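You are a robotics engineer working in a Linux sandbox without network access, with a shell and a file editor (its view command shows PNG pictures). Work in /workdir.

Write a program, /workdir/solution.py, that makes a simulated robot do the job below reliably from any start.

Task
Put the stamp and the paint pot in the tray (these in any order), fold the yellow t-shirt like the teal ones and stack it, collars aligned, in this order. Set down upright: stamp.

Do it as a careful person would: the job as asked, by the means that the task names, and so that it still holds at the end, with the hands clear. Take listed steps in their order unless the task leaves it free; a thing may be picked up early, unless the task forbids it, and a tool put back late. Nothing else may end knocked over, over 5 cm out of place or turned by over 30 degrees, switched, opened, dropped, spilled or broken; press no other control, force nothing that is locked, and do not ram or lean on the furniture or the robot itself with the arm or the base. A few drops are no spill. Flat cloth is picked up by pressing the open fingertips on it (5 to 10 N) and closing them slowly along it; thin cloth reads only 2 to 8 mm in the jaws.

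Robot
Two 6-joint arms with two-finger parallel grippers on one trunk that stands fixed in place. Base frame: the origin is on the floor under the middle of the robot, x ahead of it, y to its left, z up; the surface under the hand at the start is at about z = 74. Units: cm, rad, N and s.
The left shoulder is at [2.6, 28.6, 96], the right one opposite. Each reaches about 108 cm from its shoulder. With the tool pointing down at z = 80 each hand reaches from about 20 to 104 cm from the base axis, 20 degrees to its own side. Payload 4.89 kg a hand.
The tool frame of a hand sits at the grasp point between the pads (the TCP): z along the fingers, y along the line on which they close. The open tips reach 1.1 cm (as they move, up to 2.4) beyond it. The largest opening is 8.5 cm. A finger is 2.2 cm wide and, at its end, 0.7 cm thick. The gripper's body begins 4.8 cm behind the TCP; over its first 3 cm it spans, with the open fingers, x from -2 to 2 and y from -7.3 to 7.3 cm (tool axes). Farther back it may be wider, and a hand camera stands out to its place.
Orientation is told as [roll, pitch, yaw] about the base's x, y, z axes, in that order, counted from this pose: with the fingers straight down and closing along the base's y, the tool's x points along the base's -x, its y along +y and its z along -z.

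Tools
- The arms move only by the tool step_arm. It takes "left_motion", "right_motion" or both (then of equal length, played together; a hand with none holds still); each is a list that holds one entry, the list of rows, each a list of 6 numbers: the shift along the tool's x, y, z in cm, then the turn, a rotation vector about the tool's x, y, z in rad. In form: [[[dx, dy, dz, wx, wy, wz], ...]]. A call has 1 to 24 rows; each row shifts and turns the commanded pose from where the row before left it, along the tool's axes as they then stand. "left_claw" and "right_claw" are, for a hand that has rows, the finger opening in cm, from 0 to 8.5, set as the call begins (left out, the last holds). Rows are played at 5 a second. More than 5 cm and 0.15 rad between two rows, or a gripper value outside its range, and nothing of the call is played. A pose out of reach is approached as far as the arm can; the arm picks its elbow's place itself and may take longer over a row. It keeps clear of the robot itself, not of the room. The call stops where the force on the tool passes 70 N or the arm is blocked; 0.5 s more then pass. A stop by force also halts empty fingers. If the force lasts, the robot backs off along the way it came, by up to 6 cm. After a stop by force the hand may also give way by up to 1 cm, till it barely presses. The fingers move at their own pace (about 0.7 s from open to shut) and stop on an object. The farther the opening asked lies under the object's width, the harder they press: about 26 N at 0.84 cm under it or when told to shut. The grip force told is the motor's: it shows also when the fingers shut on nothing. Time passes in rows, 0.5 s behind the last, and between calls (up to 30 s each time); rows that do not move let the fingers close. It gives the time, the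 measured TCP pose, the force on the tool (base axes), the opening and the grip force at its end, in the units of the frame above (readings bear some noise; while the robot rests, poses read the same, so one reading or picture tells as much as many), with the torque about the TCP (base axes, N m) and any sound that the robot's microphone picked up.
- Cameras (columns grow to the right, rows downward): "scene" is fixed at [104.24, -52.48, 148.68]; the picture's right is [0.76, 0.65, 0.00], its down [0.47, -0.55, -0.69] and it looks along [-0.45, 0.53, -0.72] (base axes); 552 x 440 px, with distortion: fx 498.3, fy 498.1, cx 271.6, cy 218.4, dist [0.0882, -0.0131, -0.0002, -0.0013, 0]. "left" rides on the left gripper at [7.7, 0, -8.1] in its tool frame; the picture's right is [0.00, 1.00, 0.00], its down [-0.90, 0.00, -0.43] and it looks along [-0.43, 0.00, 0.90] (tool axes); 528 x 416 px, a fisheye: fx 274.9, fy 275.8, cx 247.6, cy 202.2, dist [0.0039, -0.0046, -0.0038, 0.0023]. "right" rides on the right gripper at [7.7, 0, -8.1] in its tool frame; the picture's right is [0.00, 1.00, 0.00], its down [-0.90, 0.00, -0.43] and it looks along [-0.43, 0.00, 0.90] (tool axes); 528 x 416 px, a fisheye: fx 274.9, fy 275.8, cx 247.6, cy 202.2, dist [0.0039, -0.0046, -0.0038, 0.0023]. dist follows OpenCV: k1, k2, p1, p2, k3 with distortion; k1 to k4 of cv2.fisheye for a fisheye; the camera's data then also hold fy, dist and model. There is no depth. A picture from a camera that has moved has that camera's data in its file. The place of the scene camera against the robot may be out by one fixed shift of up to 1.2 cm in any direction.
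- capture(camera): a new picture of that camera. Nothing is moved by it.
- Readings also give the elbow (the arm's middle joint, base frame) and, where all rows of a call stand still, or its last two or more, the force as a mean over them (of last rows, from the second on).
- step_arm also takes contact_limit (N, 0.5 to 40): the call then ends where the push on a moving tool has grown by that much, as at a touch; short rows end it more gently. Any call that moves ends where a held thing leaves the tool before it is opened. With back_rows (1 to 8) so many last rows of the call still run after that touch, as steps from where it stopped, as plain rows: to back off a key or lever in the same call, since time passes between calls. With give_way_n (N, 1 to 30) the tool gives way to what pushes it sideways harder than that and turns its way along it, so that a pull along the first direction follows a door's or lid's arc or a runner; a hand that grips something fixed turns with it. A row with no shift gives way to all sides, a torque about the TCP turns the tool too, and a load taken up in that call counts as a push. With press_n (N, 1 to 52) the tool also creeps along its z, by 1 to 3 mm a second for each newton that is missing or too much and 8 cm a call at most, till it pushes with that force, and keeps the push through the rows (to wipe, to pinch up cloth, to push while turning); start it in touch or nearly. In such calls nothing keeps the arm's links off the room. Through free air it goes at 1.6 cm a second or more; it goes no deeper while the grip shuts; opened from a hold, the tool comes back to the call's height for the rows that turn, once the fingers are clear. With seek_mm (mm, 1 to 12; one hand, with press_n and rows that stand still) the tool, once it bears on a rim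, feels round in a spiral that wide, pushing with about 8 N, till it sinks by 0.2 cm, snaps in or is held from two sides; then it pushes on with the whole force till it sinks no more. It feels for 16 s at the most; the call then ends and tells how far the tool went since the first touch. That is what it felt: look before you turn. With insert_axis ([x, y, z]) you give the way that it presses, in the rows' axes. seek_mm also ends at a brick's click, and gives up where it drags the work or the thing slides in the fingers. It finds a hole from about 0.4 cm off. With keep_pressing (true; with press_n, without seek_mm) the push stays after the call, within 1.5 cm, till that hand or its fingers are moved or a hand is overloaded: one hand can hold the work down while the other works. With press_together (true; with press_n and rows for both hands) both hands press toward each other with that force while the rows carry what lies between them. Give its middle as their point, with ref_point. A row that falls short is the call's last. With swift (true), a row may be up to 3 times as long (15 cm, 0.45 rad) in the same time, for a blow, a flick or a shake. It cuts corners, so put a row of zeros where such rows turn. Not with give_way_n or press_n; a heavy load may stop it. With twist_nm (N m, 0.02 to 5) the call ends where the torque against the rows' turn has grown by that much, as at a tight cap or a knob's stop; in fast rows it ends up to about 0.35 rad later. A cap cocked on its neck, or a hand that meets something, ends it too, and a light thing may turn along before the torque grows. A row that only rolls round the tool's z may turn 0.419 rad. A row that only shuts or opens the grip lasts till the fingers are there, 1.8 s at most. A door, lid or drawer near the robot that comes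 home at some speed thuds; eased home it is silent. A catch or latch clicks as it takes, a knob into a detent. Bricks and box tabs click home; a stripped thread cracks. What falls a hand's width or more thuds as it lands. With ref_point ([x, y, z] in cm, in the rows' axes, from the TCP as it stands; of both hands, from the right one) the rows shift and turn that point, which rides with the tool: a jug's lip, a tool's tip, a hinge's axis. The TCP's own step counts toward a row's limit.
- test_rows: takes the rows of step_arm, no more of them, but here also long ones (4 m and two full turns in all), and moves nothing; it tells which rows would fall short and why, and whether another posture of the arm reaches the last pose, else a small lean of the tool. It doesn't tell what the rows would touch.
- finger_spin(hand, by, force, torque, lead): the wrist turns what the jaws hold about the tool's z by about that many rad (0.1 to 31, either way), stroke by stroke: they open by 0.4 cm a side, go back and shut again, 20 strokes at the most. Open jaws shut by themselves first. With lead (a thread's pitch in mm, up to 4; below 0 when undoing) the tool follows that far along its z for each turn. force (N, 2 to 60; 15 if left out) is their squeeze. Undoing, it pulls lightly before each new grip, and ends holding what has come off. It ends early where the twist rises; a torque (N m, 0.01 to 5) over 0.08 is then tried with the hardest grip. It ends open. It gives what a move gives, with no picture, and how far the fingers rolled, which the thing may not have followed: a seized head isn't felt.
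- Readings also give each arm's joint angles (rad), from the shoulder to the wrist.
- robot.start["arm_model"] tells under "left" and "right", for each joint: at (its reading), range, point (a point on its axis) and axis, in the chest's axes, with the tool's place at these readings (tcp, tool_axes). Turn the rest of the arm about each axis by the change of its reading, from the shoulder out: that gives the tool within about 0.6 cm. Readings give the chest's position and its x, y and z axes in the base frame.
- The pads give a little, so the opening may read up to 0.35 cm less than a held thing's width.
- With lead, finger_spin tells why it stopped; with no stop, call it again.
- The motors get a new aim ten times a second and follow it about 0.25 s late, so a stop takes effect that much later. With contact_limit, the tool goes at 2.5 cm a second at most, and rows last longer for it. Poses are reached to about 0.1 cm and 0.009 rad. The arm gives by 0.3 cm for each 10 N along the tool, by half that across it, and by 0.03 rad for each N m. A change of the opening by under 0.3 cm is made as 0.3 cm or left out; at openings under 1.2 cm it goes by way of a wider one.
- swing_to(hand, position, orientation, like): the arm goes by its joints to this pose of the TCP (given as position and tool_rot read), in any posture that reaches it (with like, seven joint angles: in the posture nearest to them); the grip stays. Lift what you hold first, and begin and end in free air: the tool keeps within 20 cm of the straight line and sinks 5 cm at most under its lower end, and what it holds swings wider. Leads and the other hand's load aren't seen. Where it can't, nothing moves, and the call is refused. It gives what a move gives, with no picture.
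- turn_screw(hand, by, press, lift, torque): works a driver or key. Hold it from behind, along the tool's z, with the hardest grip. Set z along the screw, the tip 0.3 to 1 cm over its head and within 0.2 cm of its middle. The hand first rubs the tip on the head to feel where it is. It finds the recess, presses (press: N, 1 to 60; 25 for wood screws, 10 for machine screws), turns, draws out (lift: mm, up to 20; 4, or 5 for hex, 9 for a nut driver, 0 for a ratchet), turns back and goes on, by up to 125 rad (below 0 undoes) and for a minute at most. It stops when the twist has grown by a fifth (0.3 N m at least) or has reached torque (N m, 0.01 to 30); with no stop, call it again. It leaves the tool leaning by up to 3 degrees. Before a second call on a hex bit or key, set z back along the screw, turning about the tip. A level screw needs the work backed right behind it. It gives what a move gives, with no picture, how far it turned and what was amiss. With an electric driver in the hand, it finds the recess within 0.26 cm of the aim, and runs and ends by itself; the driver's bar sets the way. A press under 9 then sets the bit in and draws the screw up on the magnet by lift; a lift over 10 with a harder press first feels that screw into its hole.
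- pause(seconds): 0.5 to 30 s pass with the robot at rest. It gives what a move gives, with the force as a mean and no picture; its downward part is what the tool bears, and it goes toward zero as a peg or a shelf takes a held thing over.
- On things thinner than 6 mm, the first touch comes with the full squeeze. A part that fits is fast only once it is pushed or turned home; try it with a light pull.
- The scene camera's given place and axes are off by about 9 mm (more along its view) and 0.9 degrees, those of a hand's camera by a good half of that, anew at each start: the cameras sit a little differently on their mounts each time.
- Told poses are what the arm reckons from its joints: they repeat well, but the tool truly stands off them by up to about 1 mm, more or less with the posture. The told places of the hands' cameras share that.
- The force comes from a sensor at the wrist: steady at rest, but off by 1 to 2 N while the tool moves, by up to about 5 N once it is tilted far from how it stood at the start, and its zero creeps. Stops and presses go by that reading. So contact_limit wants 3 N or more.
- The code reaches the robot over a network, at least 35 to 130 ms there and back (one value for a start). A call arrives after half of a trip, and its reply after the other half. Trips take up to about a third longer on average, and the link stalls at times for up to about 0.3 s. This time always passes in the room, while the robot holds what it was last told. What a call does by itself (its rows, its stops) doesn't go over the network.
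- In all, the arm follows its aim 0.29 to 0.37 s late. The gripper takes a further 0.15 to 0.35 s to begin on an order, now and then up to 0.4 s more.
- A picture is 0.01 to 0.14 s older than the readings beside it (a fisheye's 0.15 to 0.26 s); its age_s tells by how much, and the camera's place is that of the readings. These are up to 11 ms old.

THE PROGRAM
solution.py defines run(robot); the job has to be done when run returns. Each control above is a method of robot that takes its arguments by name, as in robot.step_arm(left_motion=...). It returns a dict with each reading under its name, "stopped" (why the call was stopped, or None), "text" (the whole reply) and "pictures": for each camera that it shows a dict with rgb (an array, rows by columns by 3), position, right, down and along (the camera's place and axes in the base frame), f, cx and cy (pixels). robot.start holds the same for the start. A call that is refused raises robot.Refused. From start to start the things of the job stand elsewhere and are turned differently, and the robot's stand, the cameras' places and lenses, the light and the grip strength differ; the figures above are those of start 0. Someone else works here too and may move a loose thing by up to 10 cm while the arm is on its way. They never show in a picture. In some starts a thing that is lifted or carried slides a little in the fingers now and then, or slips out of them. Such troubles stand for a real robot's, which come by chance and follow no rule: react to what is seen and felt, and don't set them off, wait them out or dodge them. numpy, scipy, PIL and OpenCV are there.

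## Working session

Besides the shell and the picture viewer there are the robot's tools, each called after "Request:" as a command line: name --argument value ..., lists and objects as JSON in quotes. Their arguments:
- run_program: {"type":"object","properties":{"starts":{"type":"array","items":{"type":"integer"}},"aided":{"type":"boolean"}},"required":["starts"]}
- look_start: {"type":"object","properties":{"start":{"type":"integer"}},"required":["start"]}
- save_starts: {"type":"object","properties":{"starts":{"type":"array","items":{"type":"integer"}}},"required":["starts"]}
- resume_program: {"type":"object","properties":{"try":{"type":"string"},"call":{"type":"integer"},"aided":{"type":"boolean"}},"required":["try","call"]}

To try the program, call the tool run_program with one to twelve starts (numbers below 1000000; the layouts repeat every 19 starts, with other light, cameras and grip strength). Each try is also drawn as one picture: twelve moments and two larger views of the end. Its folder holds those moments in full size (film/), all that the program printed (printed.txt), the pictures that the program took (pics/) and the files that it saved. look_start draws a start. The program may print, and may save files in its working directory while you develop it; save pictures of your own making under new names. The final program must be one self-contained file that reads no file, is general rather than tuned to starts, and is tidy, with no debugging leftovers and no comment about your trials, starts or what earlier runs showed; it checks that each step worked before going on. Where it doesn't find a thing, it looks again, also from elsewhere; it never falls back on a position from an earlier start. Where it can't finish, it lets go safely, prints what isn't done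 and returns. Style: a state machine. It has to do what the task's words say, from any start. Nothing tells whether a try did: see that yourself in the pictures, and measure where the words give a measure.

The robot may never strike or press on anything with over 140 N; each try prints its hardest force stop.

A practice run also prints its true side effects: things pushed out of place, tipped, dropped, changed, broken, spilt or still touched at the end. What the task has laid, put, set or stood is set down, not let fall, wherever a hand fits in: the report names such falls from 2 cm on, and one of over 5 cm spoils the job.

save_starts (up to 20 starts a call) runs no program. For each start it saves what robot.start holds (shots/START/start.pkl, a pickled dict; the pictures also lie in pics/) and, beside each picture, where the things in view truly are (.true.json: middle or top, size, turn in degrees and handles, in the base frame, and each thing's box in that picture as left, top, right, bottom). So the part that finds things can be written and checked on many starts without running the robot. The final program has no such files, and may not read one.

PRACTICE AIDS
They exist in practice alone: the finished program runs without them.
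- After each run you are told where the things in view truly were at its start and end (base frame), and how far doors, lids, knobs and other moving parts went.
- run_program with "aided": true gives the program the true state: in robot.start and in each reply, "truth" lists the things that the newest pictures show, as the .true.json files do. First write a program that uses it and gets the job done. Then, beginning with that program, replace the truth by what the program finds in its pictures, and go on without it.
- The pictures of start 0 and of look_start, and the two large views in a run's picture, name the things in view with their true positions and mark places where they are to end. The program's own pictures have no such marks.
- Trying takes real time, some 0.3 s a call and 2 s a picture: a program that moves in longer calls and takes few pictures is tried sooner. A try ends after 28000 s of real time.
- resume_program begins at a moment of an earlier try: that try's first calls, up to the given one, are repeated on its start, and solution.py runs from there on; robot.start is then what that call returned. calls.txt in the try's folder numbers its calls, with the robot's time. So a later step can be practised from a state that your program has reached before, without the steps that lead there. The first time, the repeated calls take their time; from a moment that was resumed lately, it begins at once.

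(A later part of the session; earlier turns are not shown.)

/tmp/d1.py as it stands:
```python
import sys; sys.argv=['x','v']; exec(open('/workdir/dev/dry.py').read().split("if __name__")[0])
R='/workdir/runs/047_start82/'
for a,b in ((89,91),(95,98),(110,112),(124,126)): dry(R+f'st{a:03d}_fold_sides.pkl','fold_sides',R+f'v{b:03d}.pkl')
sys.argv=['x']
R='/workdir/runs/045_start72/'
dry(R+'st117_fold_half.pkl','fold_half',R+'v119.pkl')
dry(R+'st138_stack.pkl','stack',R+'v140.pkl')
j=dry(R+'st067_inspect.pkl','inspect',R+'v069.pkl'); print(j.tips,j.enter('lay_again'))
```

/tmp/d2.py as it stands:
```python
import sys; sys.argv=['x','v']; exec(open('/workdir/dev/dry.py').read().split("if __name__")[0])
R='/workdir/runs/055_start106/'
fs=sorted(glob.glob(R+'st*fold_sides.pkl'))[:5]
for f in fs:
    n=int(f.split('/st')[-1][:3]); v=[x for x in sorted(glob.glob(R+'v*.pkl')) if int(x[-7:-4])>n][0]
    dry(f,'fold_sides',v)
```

```bash
cd /workdir && wc -l src/* && cat src/6_job.py
```

```text
  135 src/1_head.py
  139 src/2_view.py
  162 src/3_things.py
  218 src/4_shirt.py
  193 src/5_arms.py
  807 src/6_job.py
   93 src/9_dev.py
 1747 total
# ---------------------------------------------------------------- the job

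CLOTH_LEVEL = TABLE + 0.5
PILE_TOP = TABLE + 4.2
PINCH_HEIGHT = 2.9  # the TCP above the surface when the open fingertips near it
ROOM = 30.0  # to spread the shirt, pile and tray should be this far from its middle line
HEM_LANDING = 6.3  # how far from the middle line a corner of the hem is laid down
SHOULDER_INSET = 1.3  # how far within its creases the folded strip is taken
HOLD = 16.7  # how far from its fold the folded shirt is carried
# The way of the fingertips (forward, up) that lifts the folded shirt, and the one that unrolls it on the pile.
LIFT = ((-3, 10), (-8, 17), (-12, 24))
UNROLL = ((-19.7, 24), (-17.7, 20), (-11.7, 15), (-5.7, 11), (0.6, 8), (-0.2, 6.5), (-0.7, 6.2))
Errand = namedtuple("Errand", "item sighting slot obstacles")


class Job:
    """The state machine. Each state is a method that does one step, checks it and names the next state."""

    # state: (how often it may be entered, where to go on after a setback in it, and where once it is given up)
    STATES = {
        "survey": (3, "survey", "done"),
        "check_tray": (16, "check_tray", "done"),
        "put_away": (16, "check_tray", "done"),
        "make_room": (32, "shift_shirt", "return_tray"),
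        "shift_shirt": (10, "make_room", "return_tray"),
        "gather": (12, "make_room", "return_tray"),
        "inspect": (48, "make_room", "return_tray"),
        "lay_again": (36, "make_room", "return_tray"),
        "fold_sides": (80, "fold_sides", "return_tray"),
        "fold_half": (8, "check_packet", "return_tray"),
        "check_packet": (24, "make_room", "return_tray"),
        "fetch_pile": (12, "fetch_pile", "return_tray"),
        "stack": (10, "check_packet", "return_tray"),
        "check_stack": (12, "check_packet", "return_tray"),
        "return_tray": (10, "return_tray", "return_pile"),
        "return_pile": (14, "return_pile", "check_tray"),
    }

    def __init__(self, robot):
        self.robot, self.arms = robot, Arms(robot)
        self.visits = Counter()
        self.mounts = {hand: np.zeros(6) for hand in HANDS}
        self.table_colours = dict.fromkeys(HANDS)
        self.table = self.tray = self.pile = self.edge = None
        self.middle = 0.0  # the y about which the hands work
        self.tray_home = self.pile_home = None  # where these stood, while they are pushed aside
        self.errand = None
        self.stamp_set_down = False
        self.tips = self.grips = self.laid_from = None  # of the last lay, or the next
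        self.body = self.packet = None  # the frame of the flat shirt, and the box of the folded one
        self.side_folds = 0
        self.stowed, self.stacked, self.shirt_left = [], False, False

    def run(self, state="survey"):
        while state != "done":
            limit, fallback, last_resort = self.STATES[state]
            self.visits[state] += 1
            if self.visits[state] > limit:
                print(f"Giving up '{state}' after {limit} attempts.")
                state = last_resort
                continue
            try:
                state = self.enter(state)
            except (Setback, self.robot.Refused) as trouble:
                print(f"{state}: {trouble}")
                self.let_go()
                state = fallback
        self.let_go()
        undone = [f"the {item.name} is not in the tray" for item in (STAMP, POT) if item.name not in self.stowed]
        undone += ["the yellow t-shirt is not folded and stacked neatly"] * (not self.stacked)
        undone += ["the tray is not back in its place"] * (self.tray_home is not None)
        undone += ["the pile is not back in its place"] * (self.pile_home is not None)
        print("Not done: " + "; ".join(undone) if undone else "Done.")

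    def enter(self, state):
        return getattr(self, state)()

    def let_go(self):
        """Set down whatever the hands hold, open them and take them up and apart."""
        highest_first = sorted(HANDS, key=lambda hand: -self.arms.aim[hand].point[2])
        for step in (self.lower_cloth, *(partial(self.set_down, hand) for hand in highest_first)):
            try:
                step()
            except (Setback, self.robot.Refused) as trouble:
                print(f"letting go: {trouble}")

    def lower_cloth(self):
        """Raise hanging cloth clear of the table's edge, and lower it into the lane."""
        arms = self.arms
        hands = [hand for hand in HANDS if arms.pinches(hand) and arms.aim[hand].point[2] > PILE_TOP + 4]
        if not hands:
            return
        ways = {}
        for hand in hands:
            x, y, _ = arms.aim[hand].point
            end = self.middle + 12 * SIDE[hand] * (len(hands) - 1)
            points = ((min(x, self.edge + 12), y, TABLE + 58), (self.edge + 13, end, TABLE + 56),
                      (self.edge + 26, end, CLEAR))
            ways[hand] = [free_pose(hand, point) for point in points]
        for hand in set(HANDS) - set(hands):
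            arms.move({hand: arms.overhead(hand, self.parking(hand, arms.aim[OTHER[hand]].point[1]))}, 5.0)
        arms.move(ways)

    def set_down(self, hand):
        arms = self.arms
        if arms.holds(hand):
            arms.move({hand: [at(arms.aim[hand].point, TABLE + PINCH_HEIGHT)]}, contact_limit=5)
        if arms.opening[hand] == 0:
            arms.stay([hand], min(OPEN, arms.gap(hand) + 3))
        arms.move({hand: arms.overhead(hand, self.parking(hand, arms.aim[OTHER[hand]].point[1]))})

    # ------------------------------------------------------------ looking

    def view(self, hand):
        view = View(self.arms.picture(hand), self.mounts[hand], self.table_colours[hand])
        self.table_colours[hand] = view.table_colour
        return view

    def parking(self, hand, y):
        """A pose that leaves the other hand room to work at this y and in the middle."""
        aside = np.clip(34 + max(SIDE[hand] * y, SIDE[hand] * self.middle), 20, 66)
        return free_pose(hand, (56, SIDE[hand] * aside, TABLE + 32))

    def travel(self, ways, opening=None, **options):
        """Take empty hands overhead to their poses; a hand that is not named gets out of the way."""
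        ways = {hand: self.arms.overhead(hand, *way) for hand, way in ways.items()}
        opening = None if opening is None else dict.fromkeys(ways, opening)
        for hand, way in list(ways.items()):
            other = OTHER[hand]
            if other not in ways and not self.arms.holds(other):
                ways[other] = self.arms.overhead(other, self.parking(other, way[-1].point[1]))[:2]
        return self.arms.move(ways, opening, **options)

    def look(self, hand, centre, radius=14.0, height=42.0):
        pose = lookout(hand, np.asarray(centre, float), radius, height)
        if self.arms.opening[hand] < OPEN and self.arms.aim[hand].point[2] < TABLE + 7:
            self.arms.move({hand: self.arms.overhead(hand, pose)[:1]})
        self.travel({hand: [pose]}, OPEN, rest=2)
        self.arms.aim[hand] = self.arms.pose(hand)
        return self.view(hand)

    def views_of(self, centre, radius=14.0, height=42.0):
        """Views of a place: from overhead first, then wider ones from both sides."""
        centre = np.asarray(centre, float)
        near = "left" if centre[1] > 0 else "right"
        yield self.look(near, centre, radius, height)
        yield self.look(near, centre + (0, 14 * SIDE[near]), 26, 54)
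        if not self.arms.holds(OTHER[near]):
            yield self.look(OTHER[near], centre + (0, -14 * SIDE[near]), 26, 54)

    def seek(self, name, finder, views):
        for view in views:
            found = finder(view)
            if found is not None:
                return found
        raise Setback(f"the {name} is not seen")

    def see_tray(self):
        self.tray = self.seek("tray", partial(find_tray, table=self.table), self.views_of(self.tray.origin, 18, 46))
        return self.tray

    def see_pile(self, first=False):
        finder = partial(find_pile, table=self.table, z=TABLE + 3.3, near=None if first else self.pile.angle)
        seen = self.seek("pile", finder, self.views_of(self.pile.origin, 19, 46))
        self.pile = Box(seen.origin, seen.angle, FOLDED)
        return self.pile

    def see_cloth(self, centre, radius=26.0, height=54.0, z=CLOTH_LEVEL):
        """The whole shirt; where a picture cuts it off, the next is taken over what that one shows."""
        centre = np.asarray(centre, float)
        hand = "left" if centre[1] > 0 else "right"
        for attempt in range(4):
            cloth = Cloth(self.look(hand, centre, radius, height), self.table, z)
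            if cloth.area > 150 and cloth.whole:
                return cloth
            if cloth.area > 50:
                centre = (cloth.points.min(0) + cloth.points.max(0)) / 2
            radius, height = max(radius, 26) + 2, 54
            hand = OTHER[hand] if attempt else hand
        raise Setback("the yellow t-shirt is not seen whole")

    def survey(self):
        """Look over the table from three stands; find its outline, the camera mounts, tray and pile."""
        views = {hand: [] for hand in HANDS}
        aside = 5 * self.visits["survey"] - 5
        for x, y, z, heading in ((80, 24, 116, 1.3), (66, 28, 124, 0.0), (80, 26, 116, -1.3)):
            self.travel({hand: [free_pose(hand, (x, SIDE[hand] * (y + aside), z), SIDE[hand] * heading, 0.05)]
                         for hand in HANDS}, OPEN, rest=2)
            for hand in HANDS:
                views[hand].append(self.view(hand))
        self.table, self.mounts = calibrate(views)
        self.edge = self.table.corners()[2:, 0].mean()
        views = views["left"] + views["right"]
        self.tray = self.seek("tray", partial(find_tray, table=self.table), views)
        grid = table_grid(self.table, 1.0)
        teal = largest(np.any([view.plan("teal", grid, TABLE + 3) for view in views], axis=0))
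        if teal.sum() < 200:
            raise Setback("the pile is not seen")
        self.pile = Box.around(grid.xy[teal])
        self.see_pile(first=True)
        return "check_tray"

    # ------------------------------------------------------------ stamp and paint pot

    def check_tray(self):
        """See where stamp and pot are, and choose the next to be put away."""
        loose, stowed, tray = {}, {}, None
        for view in self.views_of(self.tray.origin + (4, -10), 24, 52):
            tray = tray or find_tray(view, self.table)
            for item in {STAMP, POT} - {*loose, *stowed} if tray else ():
                sighting = find_item(view, item, self.table, tray)
                if sighting and sighting.lying is None and tray.outside(sighting.place) < -3.2 and self.stamp_set_down:
                    stowed[item] = sighting.place
                elif sighting:
                    loose[item] = sighting
                elif item is POT and (place := find_stowed_pot(view, tray)) is not None:
                    stowed[item] = place
            if len(loose) + len(stowed) == 2:
                break
        else:
            raise Setback("the tray, the stamp or the paint pot is not seen")
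        self.tray, self.stowed = tray, [item.name for item in stowed]
        if not loose:
            return "done" if self.shirt_left else "make_room"
        item = min(loose, key=lambda item: length(loose[item].place - tray.origin))
        other = POT if item is STAMP else STAMP
        other = stowed[other] if other in stowed else loose[other].place
        slots = tray.world([(sign * (tray.size[0] / 2 - 5.2), 0) for sign in (1, -1)])
        grid = table_grid(self.table, 0.7)
        tall = view.plan("yellow", grid, TABLE + 2.5) | view.plan("teal", grid, TABLE + 3)
        obstacles = np.vstack([grid.xy[tall], other + 2.6 * direction(np.arange(0, 6.2, 0.4)).T])
        self.errand = Errand(item, loose[item], max(slots, key=lambda slot: length(slot - other)), obstacles)
        return "put_away"

    def free_spot(self, *hands):
        """A clear place near the table's edge, where these hands can work."""
        spots = np.array([(self.edge + x, y) for x in (9, 13) for y in range(-36, 37, 2)
                          if all(reaches(hand, at((self.edge + x, y), TABLE + 6), tool_axes()) for hand in hands)])
        room = np.minimum(length(spots[:, None] - self.errand.obstacles).min(1), self.tray.outside(spots))
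        return spots[np.argmax(np.minimum(room, 11) - 0.03 * length(spots - self.errand.sighting.place))]

    def plan_upright(self, goal, floor):
        """A hand and its poses to take a standing item to a goal, with the fingers clear of other things."""
        item, sighting, _, obstacles = self.errand
        height = item.grip_height + 0.8 * (self.tray.outside(sighting.place) < 6)  # fingertips above the tray's rim
        start, end = at(sighting.place, TABLE + height), at(goal, floor + height)
        plans = []
        for hand, heading, lean in product(HANDS, np.arange(-1.5, 1.6, 0.25), np.arange(0, 0.56, 0.05)):
            pick = Pose(start, tool_axes(heading, lean))
            drop = Pose(end, tool_axes(np.clip(outward(hand, goal) if lean else 0.0, heading - 1, heading + 1), lean))
            if all(reaches(hand, pose.point + lift * UP, pose.axes) for pose in (pick, drop) for lift in (0, 5)):
                fingers = sighting.place + np.outer((1, -1), pick.axes[:2, 1]) * (item.grip_width / 2 + 2)
                room = length(obstacles[:, None] - fingers).min()
                plans.append((3 * lean + 0.3 * abs(heading) + max(0, 3.5 - room) + (hand == "right"), hand, pick, drop))
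        return min(plans, key=lambda plan: plan[0])[1:] if plans else None

    def plan_fallen(self):
        """A hand and its poses to stand a fallen item up, or first to lay it crosswise in a clear place."""
        item, (place, lying, _), _, obstacles = self.errand
        hands = sorted(HANDS, key=lambda hand: length(place - shoulder(hand)[:2]))
        if abs(np.sin(lying)) > 0.6 and min(length(obstacles - place).min(), self.tray.outside(place)) > 5.5:
            slanted, righted = tool_axes(lying, -0.77), tool_axes(0.0, 0.68)
            pick = Pose(at(place, TABLE + item.lying_height) - 0.9 * slanted[:, 2], slanted)
            for hand in hands:
                if reaches(hand, pick.point, pick.axes):
                    point = at(self.free_spot(hand), TABLE + item.grip_height) - 0.9 * righted[:, 2]
                    return hand, pick, Pose(point, righted)
        for tilt, hand, lean in product((0, 0.2, -0.2, 0.4, -0.4), hands, np.arange(0, 0.56, 0.05)):
            heading = easy_heading(hand, lying)
            pick = Pose(at(place, TABLE + 2.9), tool_axes(heading, lean, tilt))
            if reaches(hand, pick.point, pick.axes):
                crosswise = tool_axes(np.copysign(np.pi / 2, heading), lean)
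< truncated lines 281-548 >
...BY_HEM:
            end = min(reach - 3, edge + SHIRT_LENGTH + 2)
        elif self.tips == BY_SLEEVES:
            end = min(reach - 1, edge + 43)
        else:  # a tip that is let go here is to be taken again
            end = min(reach - 1, np.clip(reach - 5, edge + 34, edge + 39))
        beside = [(end, self.middle + side * half) for side in (1, -1)]
        low = TABLE + (3.3 if min(self.pile.outside(beside).min(), self.tray.outside(beside).min()) > 3.5 else 6.5)
        self.carry(abreast([(edge - 10, TABLE + 46), (edge - 10, TABLE + 14), (edge + 12, TABLE + 9),
                            (end - 1, low + 1.7), (end, low)], half))
        self.laid_from = [arms.aim[hand].point[:2] for hand in HANDS]
        self.release({hand: np.array([1.0, SIDE[hand]]) for hand in HANDS}, 2.5)
        return "inspect"

    def inspect(self):
        """Recognise how the shirt lies, and choose the two tips that bring it nearest to flat and face down."""
        cloth = self.see_cloth((self.edge + 22, self.middle))
        drape, match = recognise(cloth, *self.laid_from)
        if match < 0.82:
            return "gather"
        drape = drape.right_way_up(cloth, self.tips)
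        held = drape.held_tips()
        by_hem = held == dict(zip(BY_HEM, (0, 1)))
        if by_hem and match > 0.86 and cloth.lies_flat():
            self.body, self.side_folds = None, 0
            return "fold_sides"
        grips = drape.grips(cloth)
        choices = [tips for tips in LAYS_TO_GO if set(tips) <= set(grips) and tuple(map(held.get, tips)) != (0, 1)
                   and can_hold({hand: grips[tip].place for hand, tip in zip(HANDS, tips)})]
        if not choices:
            return "gather"
        self.tips = min(choices, key=lambda tips: LAYS_TO_GO[tips] + 0.5 * held.keys().isdisjoint(tips))
        self.grips = {hand: grips[tip] for hand, tip in zip(HANDS, self.tips)}
        return "lay_again"

    def lay_again(self):
        """Pinch the two chosen tips and lay the shirt out from them."""
        line = bearing(self.grips["left"].place - self.grips["right"].place)
        self.pinch(self.grips, {hand: easy_heading(hand, line) for hand in HANDS})
        swing = wrap(np.pi / 2 - line)
        return self.lay_out({hand: np.clip(wrap(heading_of(pose.axes)) + swing, -1.7, 1.7)
                             for hand, pose in self.arms.aim.items()})

    # ------------------------------------------------------------ folding

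    def slide(self, cloth, way):
        """Slide the shirt along its middle line under the open fingertips, pressing as far ahead as they reach."""
        arms, frame = self.arms, self.body
        reach = min(farthest(hand, self.middle + 9 * SIDE[hand]) for hand in HANDS) - 1.5 - frame.origin[0]
        along = min(reach - max(way, 0), SHIRT_LENGTH - 9) if way > 0 else self.edge + 2.5 - way - frame.origin[0]
        sides = dict(zip(HANDS[::-1], cloth.sides(frame, [along])[0]))
        ahead, ways = max(way, 0) * frame.axes[0], {}
        for hand in HANDS:
            place = frame.world((along, SIDE[hand] * max(8, abs(sides[hand]) - 4)))
            farther_end = level_pose(hand, at(place + ahead, TABLE + PINCH_HEIGHT), frame.angle)
            if farther_end is None:
                raise Setback("the shirt is out of reach")
            ways[hand] = [Pose(at(place, TABLE + PINCH_HEIGHT), farther_end.axes)]
        self.travel(ways, 3.0)
        arms.stay(HANDS, rows=5, press_n=7)
        arms.move({hand: [arms.aim[hand].point + at(way * frame.axes[0], -0.1)] for hand in HANDS}, step=1)
        arms.move({hand: [arms.aim[hand].point - 3 * arms.aim[hand].axes[:, 2]] for hand in HANDS}, 4.0, step=1)

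    def fold_in(self, hand, grip, landing):
        """Turn the cloth at a grip inward, and lay it down at a landing place of the shirt's frame."""
        frame = self.body
        goal = frame.world(landing)
        goal[0] = min(goal[0], farthest(hand, goal[1]) + 1)
        self.pinch({hand: grip}, {hand: frame.angle})
        start = self.arms.aim[hand]
        way = arc(start.point + 0.5 * UP, at(goal, TABLE + 3.5), min(0.35 * length(goal - grip.place) + 1.5, 9.0))
        self.carry({hand: [free_pose(hand, point, heading_of(start.axes)) for point in way]}, step=3)
        self.release({hand: -SIDE[hand] * frame.axes[1]})

    def fold_sides(self):
        """Narrow the shirt to the pile's width, sleeves first, sliding it to where each fold can be made."""
        self.side_folds += 1
        if self.side_folds > 11:
            print("The sides of the shirt do not stay folded.")
            return "make_room"
        cloth = self.see_cloth((self.edge + 25, self.middle))
        frame = self.body = cloth.from_hem(self.body or cloth.body_frame(WAIST))
        crease = FOLDED[1] / 2 - 0.2
        sleeves = cloth.flaps(frame, -9, 21, crease, 0.0)
        corners = cloth.flaps(frame, 38, 60, crease, 0.35)
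        overhang = self.edge - frame.origin[0]
        if sleeves and overhang > 4:
            self.slide(cloth, overhang - 1.5)
        elif sleeves:
            for hand, grip in sleeves.items():
                along, across = frame.local(grip.place) * (1, SIDE[hand])
                self.fold_in(hand, grip, (along, SIDE[hand] * min(2 * crease + 0.5 - across, crease - 2.75)))
        elif corners:
            hand, grip = max(corners.items(), key=lambda entry: abs(frame.local(entry[1].place)[1]))
            along, across = frame.local(grip.place) * (1, SIDE[hand])
            # folding a sleeve drags an open corner toward the collar; laying it on the hem pulls its side straight
            landing = min(along + max(across - 12, 0), SHIRT_LENGTH - 1.3), SIDE[hand] * HEM_LANDING
            too_far = max(x - farthest(hand, y) for x, y in (grip.place, frame.world(landing) - (2, 0)))
            if too_far > 0.5:
                self.slide(cloth, -too_far - 2)
            else:
                self.fold_in(hand, grip, landing)
        elif overhang > 0.5:
            self.slide(cloth, min(overhang + 1.5, 14))
        else:
            return "fold_half"
        return "fold_sides"

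    def fold_half(self):
        """Take the strip by its shoulders, draw it taut, and lay the shoulders over on the hem.
        They go low at first, so that the sleeves cannot swing open."""
        arms = self.arms
        cloth = self.see_cloth((self.edge + 25, self.middle))
        frame = cloth.body_frame(np.arange(8, 44, 2.0))
        headings = {hand: frame.angle - SIDE[hand] * np.pi / 2 for hand in HANDS}
        local = frame.local(cloth.points)
        collar = np.percentile(local[:, 0], 0.3)
        creases = cloth.sides(frame, collar + np.arange(4, 7.1, 1.0)).mean(0)
        half = min(np.ptp(creases), FOLDED[1]) / 2 - SHOULDER_INSET
        grips = {}
        for hand in HANDS:
            across = creases.mean() + half * SIDE[hand]
            rim = np.percentile(local[np.abs(local[:, 1] - across) < 1, 0], 0.5)
            grips[hand] = Grip(frame.world((max(rim + 1.3, self.edge + 2.4 - frame.origin[0]), across)), frame.axes[0])
        self.pinch(grips, headings, 3.9)
        drawn = Frame(frame.world((self.edge + 28 - SHIRT_LENGTH - frame.origin[0], 0)), frame.angle)
        starts = {hand: drawn.world((frame.local(arms.aim[hand].point[:2])[0] + 1.7, (half + 0.5) * SIDE[hand]))
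                  for hand in HANDS}
        landing = SHIRT_LENGTH + 1.3 * collar + 5.0 - np.mean([drawn.local(start)[0] for start in starts.values()])

        def way_over(hand, strip, height):
            end = strip.world((landing, (half + 0.5) * SIDE[hand]))
            return [free_pose(hand, point, headings[hand])
                    for point in arc(at(starts[hand], TABLE + 4.5), at(end, TABLE + 4.3), height, 8)]

        self.carry({hand: [arms.aim[hand].point + at(-2 * frame.axes[0], 2), at(starts[hand], TABLE + 4.5),
                           *way_over(hand, drawn, 6.5)[:4]] for hand in HANDS}, step=3.5, rest=2)
        stations = np.arange(35, 44.1, 1.5)
        sides = [Cloth(self.view(hand), self.table, CLOTH_LEVEL).sides(drawn, stations)[:, i]
                 for i, hand in enumerate(HANDS[::-1])]
        drift = np.clip(np.mean(sides), -4, 4)  # uneven grips let the drawn strip swing aside
        print("   drift", np.round(sides, 1).tolist(), cloth.sides(frame, stations).T.round(1).tolist())  #DEV
        strip = Frame(drawn.world((0, -0.1 * drift)), drawn.angle + drift / 36)
        self.carry({hand: way_over(hand, strip, 10.0)[4:] for hand in HANDS}, step=3.5)
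        self.release({hand: 3 * strip.axes[0] for hand in HANDS})
        return "check_packet"

    # ------------------------------------------------------------ stacking

    def see_packet(self, centre, surface, angle):
        """Measure the folded shirt; tells whether it is neat, print up and of the pile's size."""
        cloth = self.see_cloth(centre, 18, 45, surface + 1.5)
        if not cloth.face_up or Box.around(cloth.points).size.max() > 33:
            self.packet = None
            return False
        packet, stray = cloth.packet(angle)
        along, across = packet.local(cloth.print.mean(0))
        faults = (np.abs(packet.size - FOLDED).max() / 1.9, stray / 1.3, (1 - cloth.area / packet.size.prod()) / 0.05,
                  abs(across) / 1.5, (PRINT[0] - (packet.size[0] / 2 - along)) / 1.8, cloth.roughness(packet) / 0.128)
        print("   packet", packet.origin, packet.size, round(np.degrees(packet.angle)), "size/stray/fill/centre/collar", np.round(faults, 2).tolist())  #DEV
        # the more often it has been folded, and once it has passed, the less it takes to pass
        leeway = max(1.0, 0.7 + 0.1 * self.visits["fold_half"]) + 0.15 * (self.packet is not None)
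        self.packet = packet if max(faults) < leeway else None
        return self.packet is not None

    def check_packet(self):
        return "fetch_pile" if self.see_packet((self.edge + 17, self.middle), TABLE, 0.0) else "make_room"

    def fetch_pile(self):
        """Push the pile toward the middle till both hands reach it."""
        pile = self.see_pile()
        goal = self.pile_in_reach()
        print("   pile", pile.origin, np.degrees(pile.angle).round(), "goal", goal.origin, np.degrees(goal.angle).round())  #DEV
        if length(goal.origin - pile.origin) < 0.5:
            return "stack"
        self.pile_home = self.pile_home or pile
        self.push_pile(goal)
        return "fetch_pile"

    def scoop(self, hands, surface, inset):
        """Press down astride the folded shirt's sides, and gather all its layers between the fingers."""
        arms, packet = self.arms, self.packet
        place = np.array([HOLD - packet.size[0] / 2, packet.size[1] / 2 - inset])
        for lean in np.arange(0, 0.66, 0.05):
            poses = {hand: side_hold(hand, packet, place * (1, SIDE[hand]), surface - TABLE + 1.5, lean, 0.25)
                     for hand in HANDS}
            if all(reaches(hand, *pose) for hand, pose in poses.items()):
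                break
        self.travel({hand: eased(poses[hand]) for hand in hands}, 4.1 + inset)
        arms.stay(hands, rows=3, press_n=7)
        arms.move({hand: [arms.aim[hand].point - at(SIDE[hand] * packet.axes[1], 0)] for hand in hands}, 2.4,
                  step=0.25, press_n=7)
        arms.stay(hands, rows=3, press_n=7)
        arms.stay(hands, 0, press_n=7)

    def stack(self):
        """Scoop up both sides of the folded shirt below its shoulders, and unroll it on the pile, fold first."""
        arms, pile = self.arms, self.pile
        on_pile = pile.outside(self.packet.origin) < 0
        surface = PILE_TOP if on_pile else TABLE
        if not self.see_packet(self.packet.origin, surface, self.packet.angle):
            return "shift_shirt" if on_pile else "make_room"
        packet = self.packet
        self.scoop(HANDS, surface, 0.9)
        thin = [hand for hand in HANDS if arms.gap(hand) < 0.56]
        if thin:  # the top layer was missed
            self.release({hand: SIDE[hand] * 1.5 * packet.axes[1] for hand in thin}, 2.5)
            self.scoop(thin, surface, 1.7)
        if not all(map(arms.pinches, HANDS)):
            raise Setback("the fingers do not get hold of the folded shirt")
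        places = {hand: packet.local((point + FINGERTIPS * axes[:, 2])[:2]) for hand, (point, axes) in arms.aim.items()}
        self.carry({hand: [side_hold(hand, frame, places[hand] + (forward, 0), height)
                           for frame, way in ((packet, LIFT), (pile, UNROLL)) for forward, height in way]
                    for hand in HANDS}, step=3)
        arms.stay(HANDS, 2.5)
        arms.move({hand: [arms.aim[hand].point + at(aside * SIDE[hand] * pile.axes[1], up)
                          for aside, up in ((2, 0.3), (3, 4))] for hand in HANDS}, step=1.5)
        return "check_stack"

    def check_stack(self):
        """Measure the shirt against the pile's edges."""
        pile = self.pile
        if not self.see_packet(pile.origin, PILE_TOP, pile.angle):
            return "shift_shirt"
        packet = self.packet
        misses = pile.local(packet.corners()) - pile.local(pile.corners())
        print("   misses", misses.round(1).tolist())  #DEV
        if np.abs(misses).max() > 2.2:
            return "stack"
        self.stacked = True
        if self.pile_home is not None:  # from here on the pile is known by the shirt on it
            self.pile_home = Frame(self.pile_home.world(pile.local(packet.origin)), self.pile_home.angle)
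        return "return_tray"

    # ------------------------------------------------------------ putting things back

    def return_tray(self):
        """Push the tray back to where it stood."""
        self.shirt_left = True
        if self.tray_home is not None:
            shift = self.tray_home - self.see_tray().origin
            if length(shift) > 2.5:
                way = max([*self.tray.axes, *-self.tray.axes], key=lambda axis: axis @ shift)
                self.push_tray(way * (way @ shift))
                return "return_tray"
        self.tray_home = None
        return "return_pile"

    def return_pile(self):
        """Push the pile back to where it stood."""
        home, pile = self.pile_home, self.pile
        if home is not None:
            if self.stacked:
                seen = Box.around(self.see_cloth(pile.origin, 19, 46, PILE_TOP + 1.5).points, pile.angle)
                self.pile = pile = Box(seen.origin, seen.angle, pile.size)
            else:
                pile = self.see_pile()
            print("   pile", pile.origin, np.degrees(pile.angle).round(), "home", home.origin, np.degrees(home.angle).round())  #DEV
            shift = home.origin - pile.origin
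            if length(shift) > 2.2 or abs(wrap(home.angle - pile.angle)) > 0.3:
                self.push_pile(home)
                return "return_pile"
        self.pile_home = None
        return "check_tray"


def run(robot):
    Job(robot).run()
```

```bash
cd /workdir && cat dev/build.sh && (timeout 250 python3 /tmp/d2.py 2>&1 | tail -8; timeout 250 python3 /tmp/d1.py 2>&1 | tail -8)
```

```text
#!/bin/bash
# build.sh 'CFG dict'  -> dev build;  build.sh final -> clean build
cd /workdir
if [ "$1" = final ]; then cat src/[1-8]_*.py | grep -v "#DEV$" > solution.py; else cat src/[1-9]_*.py > solution.py; echo "_CFG=${1:-{\}}" >> solution.py; [ -n "$2" ] && cat $2 >> solution.py; fi
python3 -m py_compile solution.py && python3 -m pyflakes solution.py 2>/dev/null; wc -l solution.py
   l [98.8  0.9 81.3] g3.0
fold_sides -> fold_sides
   l [ 56.   29.3 106. ] g8.5 r [ 78.4  -7.7 121.9] g8.5
   l [87.8  3.1 76.9] g3.0 r [ 87.8 -12.9  76.9] g3.0
   l [87.8  3.1 76.9] g3.0 r [ 87.8 -12.9  76.9] g3.0
   l [99.8  3.  76.8] g3.0 r [ 99.8 -13.   76.8] g3.0
   l [98.4  3.2 79.4] g4.0 r [ 98.8 -13.   79.6] g4.0
fold_sides -> fold_sides
   l [98.6 18.2 82. ] g3.0
fold_sides -> fold_sides
   drift [[-10.0, -10.1, -9.9, -10.2, -10.2, -10.3, -10.4], [10.1, 10.0, 10.1, 10.1, 10.0, 10.2, 10.3]] [[-10.7, -10.7, -10.8, -10.9, -10.9, -11.0, -11.1], [10.6, 10.7, 10.7, 10.8, 10.7, 10.7, 10.8]]
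fold_half -> check_packet
   packet [82.2  6.2] [23.3 21.1] 2 size/stray/fill/centre/collar [0.45, 0.46, 0.21, 0.34, 0.16, 0.6]
stack -> check_stack
inspect -> lay_again
(0, 1) inspect
```

```bash
cd /workdir && dev/build.sh final && wc -l solution.py && awk 'length>120' solution.py | wc -l && python3 -m py_compile solution.py && (python3 -m pyflakes solution.py 2>&1 | head) ; grep -n "truth\|open(\|DEV\|imwrite\|\.save" solution.py; sed -n 1,60p solution.py
```

```text
1648 solution.py
1648 solution.py
0
python3.13: No module named pyflakes
"""Put the stamp and the paint pot in the tray, then fold the yellow t-shirt and stack it.

Lengths are in cm and angles in rad, in the base frame, unless a name says otherwise.
"""
from collections import Counter, namedtuple
from functools import partial
from itertools import product

import cv2
import numpy as np
from scipy.optimize import least_squares, minimize
from scipy.spatial.transform import Rotation

TABLE = 74.0
HANDS = ("left", "right")
SIDE = {"left": 1.0, "right": -1.0}
OTHER = {"left": "right", "right": "left"}
UP = np.array([0.0, 0.0, 1.0])
FINGERS_DOWN = np.diag([-1.0, 1.0, -1.0])


class Setback(Exception):
    """A step did not work; the job looks at the table again and goes on from what it sees."""


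# ---------------------------------------------------------------- geometry

def turn(vector):
    return Rotation.from_rotvec(vector).as_matrix()


def direction(angle):
    return np.array([np.cos(angle), np.sin(angle)])


def bearing(vector):
    return np.arctan2(vector[1], vector[0])


def wrap(angle, period=2 * np.pi):
    return (angle + period / 2) % period - period / 2


def length(vectors):
    return np.linalg.norm(vectors, axis=-1)


def unit(vector):
    return vector / max(length(vector), 1e-9)


def at(xy, z):
    """Points of the plane, raised to the height z."""
    xy = np.asarray(xy, float)[..., :2]
    return np.concatenate([xy, np.broadcast_to(z, xy.shape[:-1])[..., None]], -1)


class Frame:
    """A level frame: an origin and the bearing of its first axis."""
```

```bash
cd /workdir && cp solution.py /tmp/final_060.py && rm -rf /tmp/src_060 && cp -r src /tmp/src_060
```

```text
(no output)
```

Request:
run_program --starts '[200,201,202,203,204,205,206,207,208,209,210,211]' --aided false

```text
start 200: the program ran to its end; ended at 422 s after 200 calls; force stops 0; side effects: none; picture: runs/060_start200/film.png
truly, at the start (base frame, cm): stamp middle [69.5, 26.8, 77.1], turned 125.0 degrees; tray top [81.0, 42.0, 74.4], turned -90.0 degrees; paint pot middle [72.9, 13.6, 76.7], turned 120.0 degrees; yellow t-shirt middle [90.2, -7.4, 77.0], its own corners (two of the hem, then the upper outer ends) [[82.7, -4.6, 74.2], [88.8, -10.1, 74.5], [88.2, -15.8, 74.1], [85.6, 2.0, 74.1]], the middle of its top edge [99.8, -10.8, 74.9], 18% lying open; tray middle [81.0, 42.0, 75.1], turned -90.0 degrees; folded teal t-shirt middle [84.4, -35.6, 77.1], turned -103.0 degrees; folded teal t-shirt middle [85.2, -37.0, 75.0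], turned -105.0 degrees
truly, at the end (base frame, cm): stamp middle [85.6, 42.7, 77.5], turned 123.0 degrees; tray top [80.9, 42.6, 74.4], turned -92.0 degrees; paint pot middle [76.5, 43.0, 77.1], turned 118.0 degrees; yellow t-shirt middle [83.2, -34.1, 79.4], its own corners (two of the hem, then the upper outer ends) [[91.1, -30.1, 79.7], [89.0, -39.2, 78.6], [87.6, -29.7, 79.0], [87.7, -36.8, 79.9]], the middle of its top edge [95.0, -37.0, 78.3], 26% lying open; tray middle [80.9, 42.6, 75.1], turned -92.0 degrees; folded teal t-shirt middle [83.6, -34.3, 77.1], turned -99.0 degrees; folded teal t-shirt middle [84.4, -35.7, 75.0], turned -102.0 degrees
Done.

start 201: the program ran to its end; ended at 533 s after 234 calls; force stops 0; side effects: none; picture: runs/060_start201/film.png
truly, at the start (base frame, cm): stamp middle [92.1, -6.8, 77.1], turned 45.0 degrees; tray top [86.0, 12.0, 74.4], turned -90.0 degrees; paint pot middle [75.9, -8.3, 76.7], turned 167.0 degrees; yellow t-shirt middle [84.3, -36.4, 77.0], its own corners (two of the hem, then the upper outer ends) [[77.4, -32.3, 74.2], [82.5, -38.8, 74.5], [80.9, -44.3, 74.1], [81.4, -26.3, 74.1]], the middle of its top edge [93.2, -41.4, 74.9], 18% lying open; tray middle [86.0, 12.0, 75.1], turned -90.0 degrees
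truly, at the end (base frame, cm): stamp middle [90.9, 13.0, 77.5], turned 41.0 degrees; tray top [86.4, 12.8, 74.4], turned -88.0 degrees; paint pot middle [81.8, 12.7, 77.1], turned 169.0 degrees; yellow t-shirt middle [87.0, -66.1, 79.2], its own corners (two of the hem, then the upper outer ends) [[95.9, -58.4, 79.0], [96.8, -74.7, 78.8], [89.9, -62.0, 78.7], [90.4, -70.2, 79.8]], the middle of its top edge [99.3, -63.1, 78.0], 30% lying open
Done.

start 202: the program ran to its end; ended at 417 s after 185 calls; force stops 0; side effects: none; picture: runs/060_start202/film.png
truly, at the start (base frame, cm): stamp middle [67.4, 14.4, 77.1], turned -126.0 degrees; tray top [83.2, 18.1, 74.4], turned 154.0 degrees; paint pot middle [75.5, -3.5, 76.7], turned 86.0 degrees; yellow t-shirt middle [84.9, -14.1, 77.0], its own corners (two of the hem, then the upper outer ends) [[77.2, -11.6, 74.2], [83.6, -16.9, 74.5], [83.1, -22.6, 74.1], [79.9, -4.9, 74.1]], the middle of its top edge [94.6, -17.1, 74.9], 17% lying open; tray middle [83.2, 18.1, 75.1], turned 154.0 degrees
truly, at the end (base frame, cm): stamp middle [85.5, 23.2, 77.5], turned -132.0 degrees; tray top [83.5, 19.0, 74.4], turned 154.0 degrees; paint pot middle [81.7, 15.1, 77.1], turned 115.0 degrees; yellow t-shirt middle [89.5, -40.0, 79.3], its own corners (two of the hem, then the upper outer ends) [[99.0, -36.9, 79.1], [95.8, -51.0, 78.9], [93.3, -37.5, 79.4], [95.6, -36.7, 79.1]], the middle of its top edge [102.1, -42.1, 77.8], 30% lying open; tray middle [83.5, 19.0, 75.1], turned 154.0 degrees
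Done.

start 203: the program ran to its end; ended at 510 s after 228 calls; force stops 0; side effects: none; picture: runs/060_start203/film.png
truly, at the start (base frame, cm): stamp middle [85.0, 9.2, 77.1], turned -30.0 degrees; tray top [86.0, 32.0, 74.4], turned -90.0 degrees; paint pot middle [76.0, -5.7, 76.7], turned -142.0 degrees; yellow t-shirt middle [92.5, -16.2, 77.0], its own corners (two of the hem, then the upper outer ends) [[85.9, -11.6, 74.2], [90.4, -18.5, 74.5], [88.4, -23.8, 74.1], [90.3, -5.9, 74.1]], the middle of its top edge [100.9, -21.9, 74.9], 18% lying open; tray middle [86.0, 32.0, 75.1], turned -90.0 degrees
truly, at the end (base frame, cm): stamp middle [90.8, 32.9, 77.5], turned -30.0 degrees; tray top [86.1, 32.7, 74.4], turned -91.0 degrees; paint pot middle [81.9, 32.9, 77.1], turned -142.0 degrees; yellow t-shirt middle [96.0, -43.4, 79.3], its own corners (two of the hem, then the upper outer ends) [[106.8, -37.1, 79.1], [103.1, -47.4, 79.0], [98.3, -38.5, 78.9], [98.6, -47.2, 79.6]], the middle of its top edge [108.2, -43.3, 77.8], 29% lying open; tray middle [86.1, 32.7, 75.1], turned -91.0 degrees
Done.

start 204: the program ran to its end; ended at 389 s after 180 calls; force stops 0; side effects: none; picture: runs/060_start204/film.png
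truly, at the start (base frame, cm): stamp middle [90.9, 16.0, 77.1], turned 140.0 degrees; tray top [86.0, 37.0, 74.4], turned -90.0 degrees; paint pot middle [77.1, 13.4, 76.7], turned -137.0 degrees; yellow t-shirt middle [93.1, -10.1, 77.0], its own corners (two of the hem, then the upper outer ends) [[86.1, -6.2, 74.2], [91.3, -12.6, 74.5], [89.9, -18.1, 74.1], [89.9, -0.1, 74.1]], the middle of its top edge [102.1, -14.9, 74.9], 17% lying open; tray middle [86.0, 37.0, 75.1], turned -90.0 degrees
truly, at the end (base frame, cm): stamp middle [90.6, 37.0, 77.5], turned 140.0 degrees; tray top [86.0, 37.0, 74.4], turned -90.0 degrees; paint pot middle [81.7, 36.8, 77.1], turned -137.0 degrees; yellow t-shirt middle [91.0, -42.1, 79.4], its own corners (two of the hem, then the upper outer ends) [[100.1, -36.5, 79.1], [99.4, -49.6, 79.9], [93.6, -40.0, 79.3], [93.1, -44.4, 79.9]], the middle of its top edge [103.1, -40.6, 78.1], 28% lying open; tray middle [86.0, 37.0, 75.1], turned -90.0 degrees
Done.

start 205: the program ran to its end; ended at 435 s after 200 calls; force stops 0; side effects: none; picture: runs/060_start205/film.png
truly, at the start (base frame, cm): stamp middle [69.9, 31.3, 77.1], turned -113.0 degrees; tray top [87.7, 22.7, 74.4], turned 13.0 degrees; paint pot middle [71.6, 18.0, 76.7], turned -120.0 degrees; yellow t-shirt middle [88.7, -6.3, 77.0], its own corners (two of the hem, then the upper outer ends) [[82.2, -1.5, 74.2], [86.5, -8.5, 74.5], [84.3, -13.8, 74.1], [86.9, 4.1, 74.1]], the middle of its top edge [96.9, -12.3, 74.9], 18% lying open; tray middle [87.7, 22.7, 75.1], turned 13.0 degrees
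truly, at the end (base frame, cm): stamp middle [86.6, 28.2, 77.5], turned -113.0 degrees; tray top [87.7, 23.5, 74.4], turned 13.0 degrees; paint pot middle [88.9, 19.4, 77.1], turned -119.0 degrees; yellow t-shirt middle [82.7, -38.9, 79.3], its own corners (two of the hem, then the upper outer ends) [[89.1, -30.0, 79.0], [93.2, -42.1, 79.6], [83.3, -35.2, 79.5], [85.6, -40.2, 79.4]], the middle of its top edge [93.5, -34.3, 78.1], 29% lying open; folded teal t-shirt middle [82.3, -38.5, 77.1], turned -64.0 degrees; folded teal t-shirt middle [83.6, -38.7, 75.0], turned -67.0 degrees
Done.

start 206: the program ran to its end; ended at 439 s after 193 calls; force stops 0; side effects: none; picture: runs/060_start206/film.png
truly, at the start (base frame, cm): stamp middle [78.8, 8.8, 77.1], turned 14.0 degrees; tray top [79.1, 20.8, 74.4], turned 79.0 degrees; paint pot middle [85.1, 0.6, 76.7], turned 70.0 degrees; yellow t-shirt middle [85.2, -18.9, 77.0], its own corners (two of the hem, then the upper outer ends) [[77.5, -16.9, 74.2], [84.1, -21.8, 74.5], [84.0, -27.5, 74.1], [79.7, -10.0, 74.1]], the middle of its top edge [95.1, -21.4, 74.9], 18% lying open; tray middle [79.1, 20.8, 75.1], turned 79.0 degrees; folded teal t-shirt middle [85.6, -42.7, 77.1], turned -95.0 degrees; folded teal t-shirt middle [86.5, -44.0, 75.0], turned -97.0 degrees
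truly, at the end (base frame, cm): stamp middle [74.9, 22.1, 77.5], turned 13.0 degrees; tray top [79.2, 21.2, 74.4], turned 78.0 degrees; paint pot middle [83.8, 20.4, 77.1], turned 70.0 degrees; yellow t-shirt middle [85.3, -43.2, 79.4], its own corners (two of the hem, then the upper outer ends) [[96.6, -37.2, 78.7], [93.6, -49.5, 79.3], [90.2, -41.2, 79.3], [86.8, -47.5, 79.3]], the middle of its top edge [97.2, -42.3, 78.3], 28% lying open; tray middle [79.2, 21.2, 75.1], turned 78.0 degrees; folded teal t-shirt middle [85.4, -42.7, 77.1], turned -97.0 degrees; folded teal t-shirt middle [85.9, -43.7, 75.0], turned -99.0 degrees
Done.

start 207: the program ran to its end; ended at 1098 s after 491 calls; force stops 0; side effects: none; picture: runs/060_start207/film.png
truly, at the start (base frame, cm): stamp middle [74.1, 12.0, 77.1], turned 46.0 degrees; tray top [76.0, 42.0, 74.4], turned -90.0 degrees; paint pot middle [85.6, 12.4, 76.7], turned 37.0 degrees; yellow t-shirt middle [80.4, -4.4, 77.0], its own corners (two of the hem, then the upper outer ends) [[72.8, -2.0, 74.2], [79.2, -7.2, 74.5], [78.8, -12.9, 74.1], [75.4, 4.8, 74.1]], the middle of its top edge [90.2, -7.4, 74.9], 18% lying open; tray middle [76.0, 42.0, 75.1], turned -90.0 degrees
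truly, at the end (base frame, cm): stamp middle [71.6, 42.3, 77.5], turned 103.0 degrees; tray top [76.0, 42.0, 74.4], turned -90.0 degrees; paint pot middle [80.6, 42.1, 77.1], turned 37.0 degrees; yellow t-shirt middle [79.2, -36.2, 79.4], its own corners (two of the hem, then the upper outer ends) [[89.1, -26.3, 78.7], [86.9, -44.3, 79.5], [83.4, -35.2, 79.1], [80.4, -39.0, 79.8]], the middle of its top edge [90.9, -37.1, 78.4], 30% lying open; tray middle [76.0, 42.0, 75.1], turned -90.0 degrees; folded teal t-shirt middle [79.5, -36.1, 77.1], turned -94.0 degrees; folded teal t-shirt middle [80.4, -37.3, 75.0], turned -97.0 degrees
Done.

start 208: the program ran to its end; ended at 465 s after 208 calls; force stops 0; side effects: none; picture: runs/060_start208/film.png
truly, at the start (base frame, cm): stamp middle [74.7, 12.2, 77.1], turned -119.0 degrees; tray top [81.0, 37.0, 74.4], turned -90.0 degrees; paint pot middle [81.4, 4.4, 76.7], turned -168.0 degrees; yellow t-shirt middle [88.3, -12.9, 77.0], its own corners (two of the hem, then the upper outer ends) [[80.9, -9.7, 74.2], [86.8, -15.5, 74.5], [85.9, -21.1, 74.1], [84.1, -3.2, 74.1]], the middle of its top edge [97.8, -16.7, 74.9], 18% lying open; tray middle [81.0, 37.0, 75.1], turned -90.0 degrees
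truly, at the end (base frame, cm): stamp middle [85.4, 37.8, 77.5], turned -118.0 degrees; tray top [81.0, 37.6, 74.4], turned -89.0 degrees; paint pot middle [76.6, 37.7, 77.1], turned -119.0 degrees; yellow t-shirt middle [84.5, -38.5, 79.3], its own corners (two of the hem, then the upper outer ends) [[91.2, -27.1, 78.6], [93.7, -39.5, 78.9], [87.5, -33.0, 78.6], [88.3, -41.3, 79.3]], the middle of its top edge [96.0, -34.0, 78.3], 28% lying open; tray middle [81.0, 37.6, 75.1], turned -89.0 degrees; folded teal t-shirt middle [84.6, -37.9, 77.1], turned -74.0 degrees; folded teal t-shirt middle [85.8, -37.4, 75.0], turned -76.0 degrees
Done.

start 209: the program ran to its end; ended at 730 s after 305 calls; force stops 0; side effects: none; picture: runs/060_start209/film.png
truly, at the start (base frame, cm): stamp middle [85.9, -7.9, 77.1], turned 109.0 degrees; tray top [77.3, 10.6, 74.4], turned -85.0 degrees; paint pot middle [76.7, -4.3, 76.7], turned 123.0 degrees; yellow t-shirt middle [88.8, -23.2, 77.0], its own corners (two of the hem, then the upper outer ends) [[81.1, -21.0, 74.2], [87.6, -26.1, 74.5], [87.4, -31.8, 74.1], [83.5, -14.2, 74.1]], the middle of its top edge [98.7, -25.9, 74.9], 18% lying open; tray middle [77.3, 10.6, 75.1], turned -85.0 degrees; folded teal t-shirt middle [87.2, -50.3, 77.1], turned -60.0 degrees; folded teal t-shirt middle [88.4, -50.4, 75.0], turned -62.0 degrees
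truly, at the end (base frame, cm): stamp middle [81.7, 12.1, 77.5], turned 165.0 degrees; tray top [77.3, 11.5, 74.4], turned -85.0 degrees; paint pot middle [73.0, 11.0, 77.1], turned 123.0 degrees; yellow t-shirt middle [87.0, -49.8, 79.4], its own corners (two of the hem, then the upper outer ends) [[92.8, -41.5, 79.1], [97.0, -49.4, 79.2], [87.7, -44.9, 79.7], [91.7, -45.0, 78.8]], the middle of its top edge [97.7, -43.9, 78.2], 27% lying open; tray middle [77.3, 11.5, 75.1], turned -85.0 degrees
Done.

start 210: the program ran to its end; ended at 876 s after 372 calls; force stops 0; side effects: none; picture: runs/060_start210/film.png
truly, at the start (base frame, cm): stamp middle [84.9, 32.8, 77.1], turned 99.0 degrees; tray top [76.0, 62.0, 74.4], turned -90.0 degrees; paint pot middle [68.0, 41.4, 76.7], turned 71.0 degrees; yellow t-shirt middle [82.8, 15.7, 77.0], its own corners (two of the hem, then the upper outer ends) [[74.9, 14.4, 74.2], [82.9, 12.6, 74.5], [85.1, 7.4, 74.1], [74.1, 21.6, 74.1]], the middle of its top edge [92.8, 17.4, 74.9], 18% lying open; tray middle [76.0, 62.0, 75.1], turned -90.0 degrees; folded teal t-shirt middle [89.0, -15.5, 77.1], turned -110.0 degrees
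truly, at the end (base frame, cm): stamp middle [80.7, 61.8, 77.5], turned 99.0 degrees; tray top [76.0, 62.0, 74.4], turned -90.0 degrees; paint pot middle [72.0, 62.0, 77.1], turned 69.0 degrees; yellow t-shirt middle [88.8, -16.2, 79.4], its own corners (two of the hem, then the upper outer ends) [[98.8, -15.5, 79.2], [94.3, -22.9, 78.8], [92.2, -13.9, 78.7], [90.5, -20.6, 80.0]], the middle of its top edge [100.6, -19.3, 78.3], 28% lying open; tray middle [76.0, 62.0, 75.1], turned -90.0 degrees; folded teal t-shirt middle [89.6, -16.4, 77.1], turned -109.0 degrees
put_away: the paint pot is not between the fingers
lay_again: a move was stopped: stopped in row 4 (left hand): the held thing left the tool; the commanded pose is now the measured one
Done.

start 211: the program ran to its end; ended at 520 s after 226 calls; force stops 0; side effects: none; picture: runs/060_start211/film.png
truly, at the start (base frame, cm): stamp middle [72.3, -4.1, 77.1], turned -27.0 degrees; tray top [76.0, 22.0, 74.4], turned -90.0 degrees; paint pot middle [80.4, 1.3, 76.7], turned -103.0 degrees; yellow t-shirt middle [84.1, -27.5, 77.0], its own corners (two of the hem, then the upper outer ends) [[76.2, -26.0, 74.2], [83.2, -30.4, 74.5], [83.5, -36.1, 74.1], [78.0, -19.0, 74.1]], the middle of its top edge [94.2, -29.3, 74.9], 18% lying open; tray middle [76.0, 22.0, 75.1], turned -90.0 degrees
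truly, at the end (base frame, cm): stamp middle [71.5, 22.6, 77.5], turned -27.0 degrees; tray top [75.9, 22.6, 74.4], turned -89.0 degrees; paint pot middle [80.6, 22.9, 77.1], turned -101.0 degrees; yellow t-shirt middle [80.3, -53.9, 79.3], its own corners (two of the hem, then the upper outer ends) [[89.5, -48.0, 79.0], [88.6, -60.8, 78.7], [83.7, -50.9, 79.4], [85.4, -51.1, 79.0]], the middle of its top edge [92.8, -53.5, 77.6], 29% lying open; tray middle [75.9, 22.6, 75.1], turned -89.0 degrees; folded teal t-shirt middle [80.2, -53.8, 77.1], turned -88.0 degrees; folded teal t-shirt middle [81.0, -54.2, 75.0], turned -91.0 degrees
put_away: the stamp is not between the fingers
Done.
```

```bash
cd /workdir && ls runs/060_start200 runs/060_start200/film runs/060_start200/pics | head -90; cat /tmp/st.py
```

```text
runs/060_start200:
calls.txt
film
film.png
pics
printed.txt
solution.py

runs/060_start200/film:
00_0s.png
01_26s.png
02_47s.png
03_70s.png
04_94s.png
05_122s.png
06_146s.png
07_184s.png
08_229s.png
09_288s.png
10_355s.png
11_422s.png

runs/060_start200/pics:
000_left.json
000_left.png
000_right.json
000_right.png
000_scene.json
000_scene.png
002_left.json
002_left.png
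003_right.json
003_right.png
006_left.json
006_left.png
007_right.json
007_right.png
009_left.json
009_left.png
010_right.json
010_right.png
013_right.json
013_right.png
015_left.json
015_left.png
018_left.json
018_left.png
030_left.json
030_left.png
032_left.json
032_left.png
045_left.json
045_left.png
047_left.json
047_left.png
055_left.json
055_left.png
058_left.json
058_left.png
066_right.json
066_right.png
077_left.json
077_left.png
090_left.json
090_left.png
108_left.json
108_left.png
121_left.json
121_left.png
123_left.json
123_left.png
131_left.json
131_left.png
148_left.json
148_left.png
155_left.json
155_left.png
164_left.json
164_left.png
174_left.json
174_left.png
181_left.json
181_left.png
184_left.json
184_left.png
190_right.json
190_right.png
191_left.json
191_left.png
196_left.json
import sys,glob,cv2,numpy as np,re; sys.path.insert(0,'/workdir/dev'); from fa import crop
tiles=[]
for run in sys.argv[1:]:
    log=open(run+'/log.txt').read()
    for c in sorted(glob.glob(run+'/c*check_stack.png')):
        m=re.search(re.escape(c.split('/')[-1])+r'.*\n   packet.*?\] (\[.*?\]).*collar (.*)',log)
        tiles.append(crop(c,270,280,1.4,run.split('start')[1]+' '+c.split('/')[-1][1:4]+' '+(m.group(1)+'\n'+' '.join(f'{x:.1f}' for x in eval(m.group(2))) if m else '-')))
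while len(tiles)%5: tiles.append(np.zeros_like(tiles[0]))
cv2.imwrite('/workdir/viz/a.png',np.vstack([np.hstack(tiles[i:i+5]) for i in range(0,len(tiles),5)]))
```

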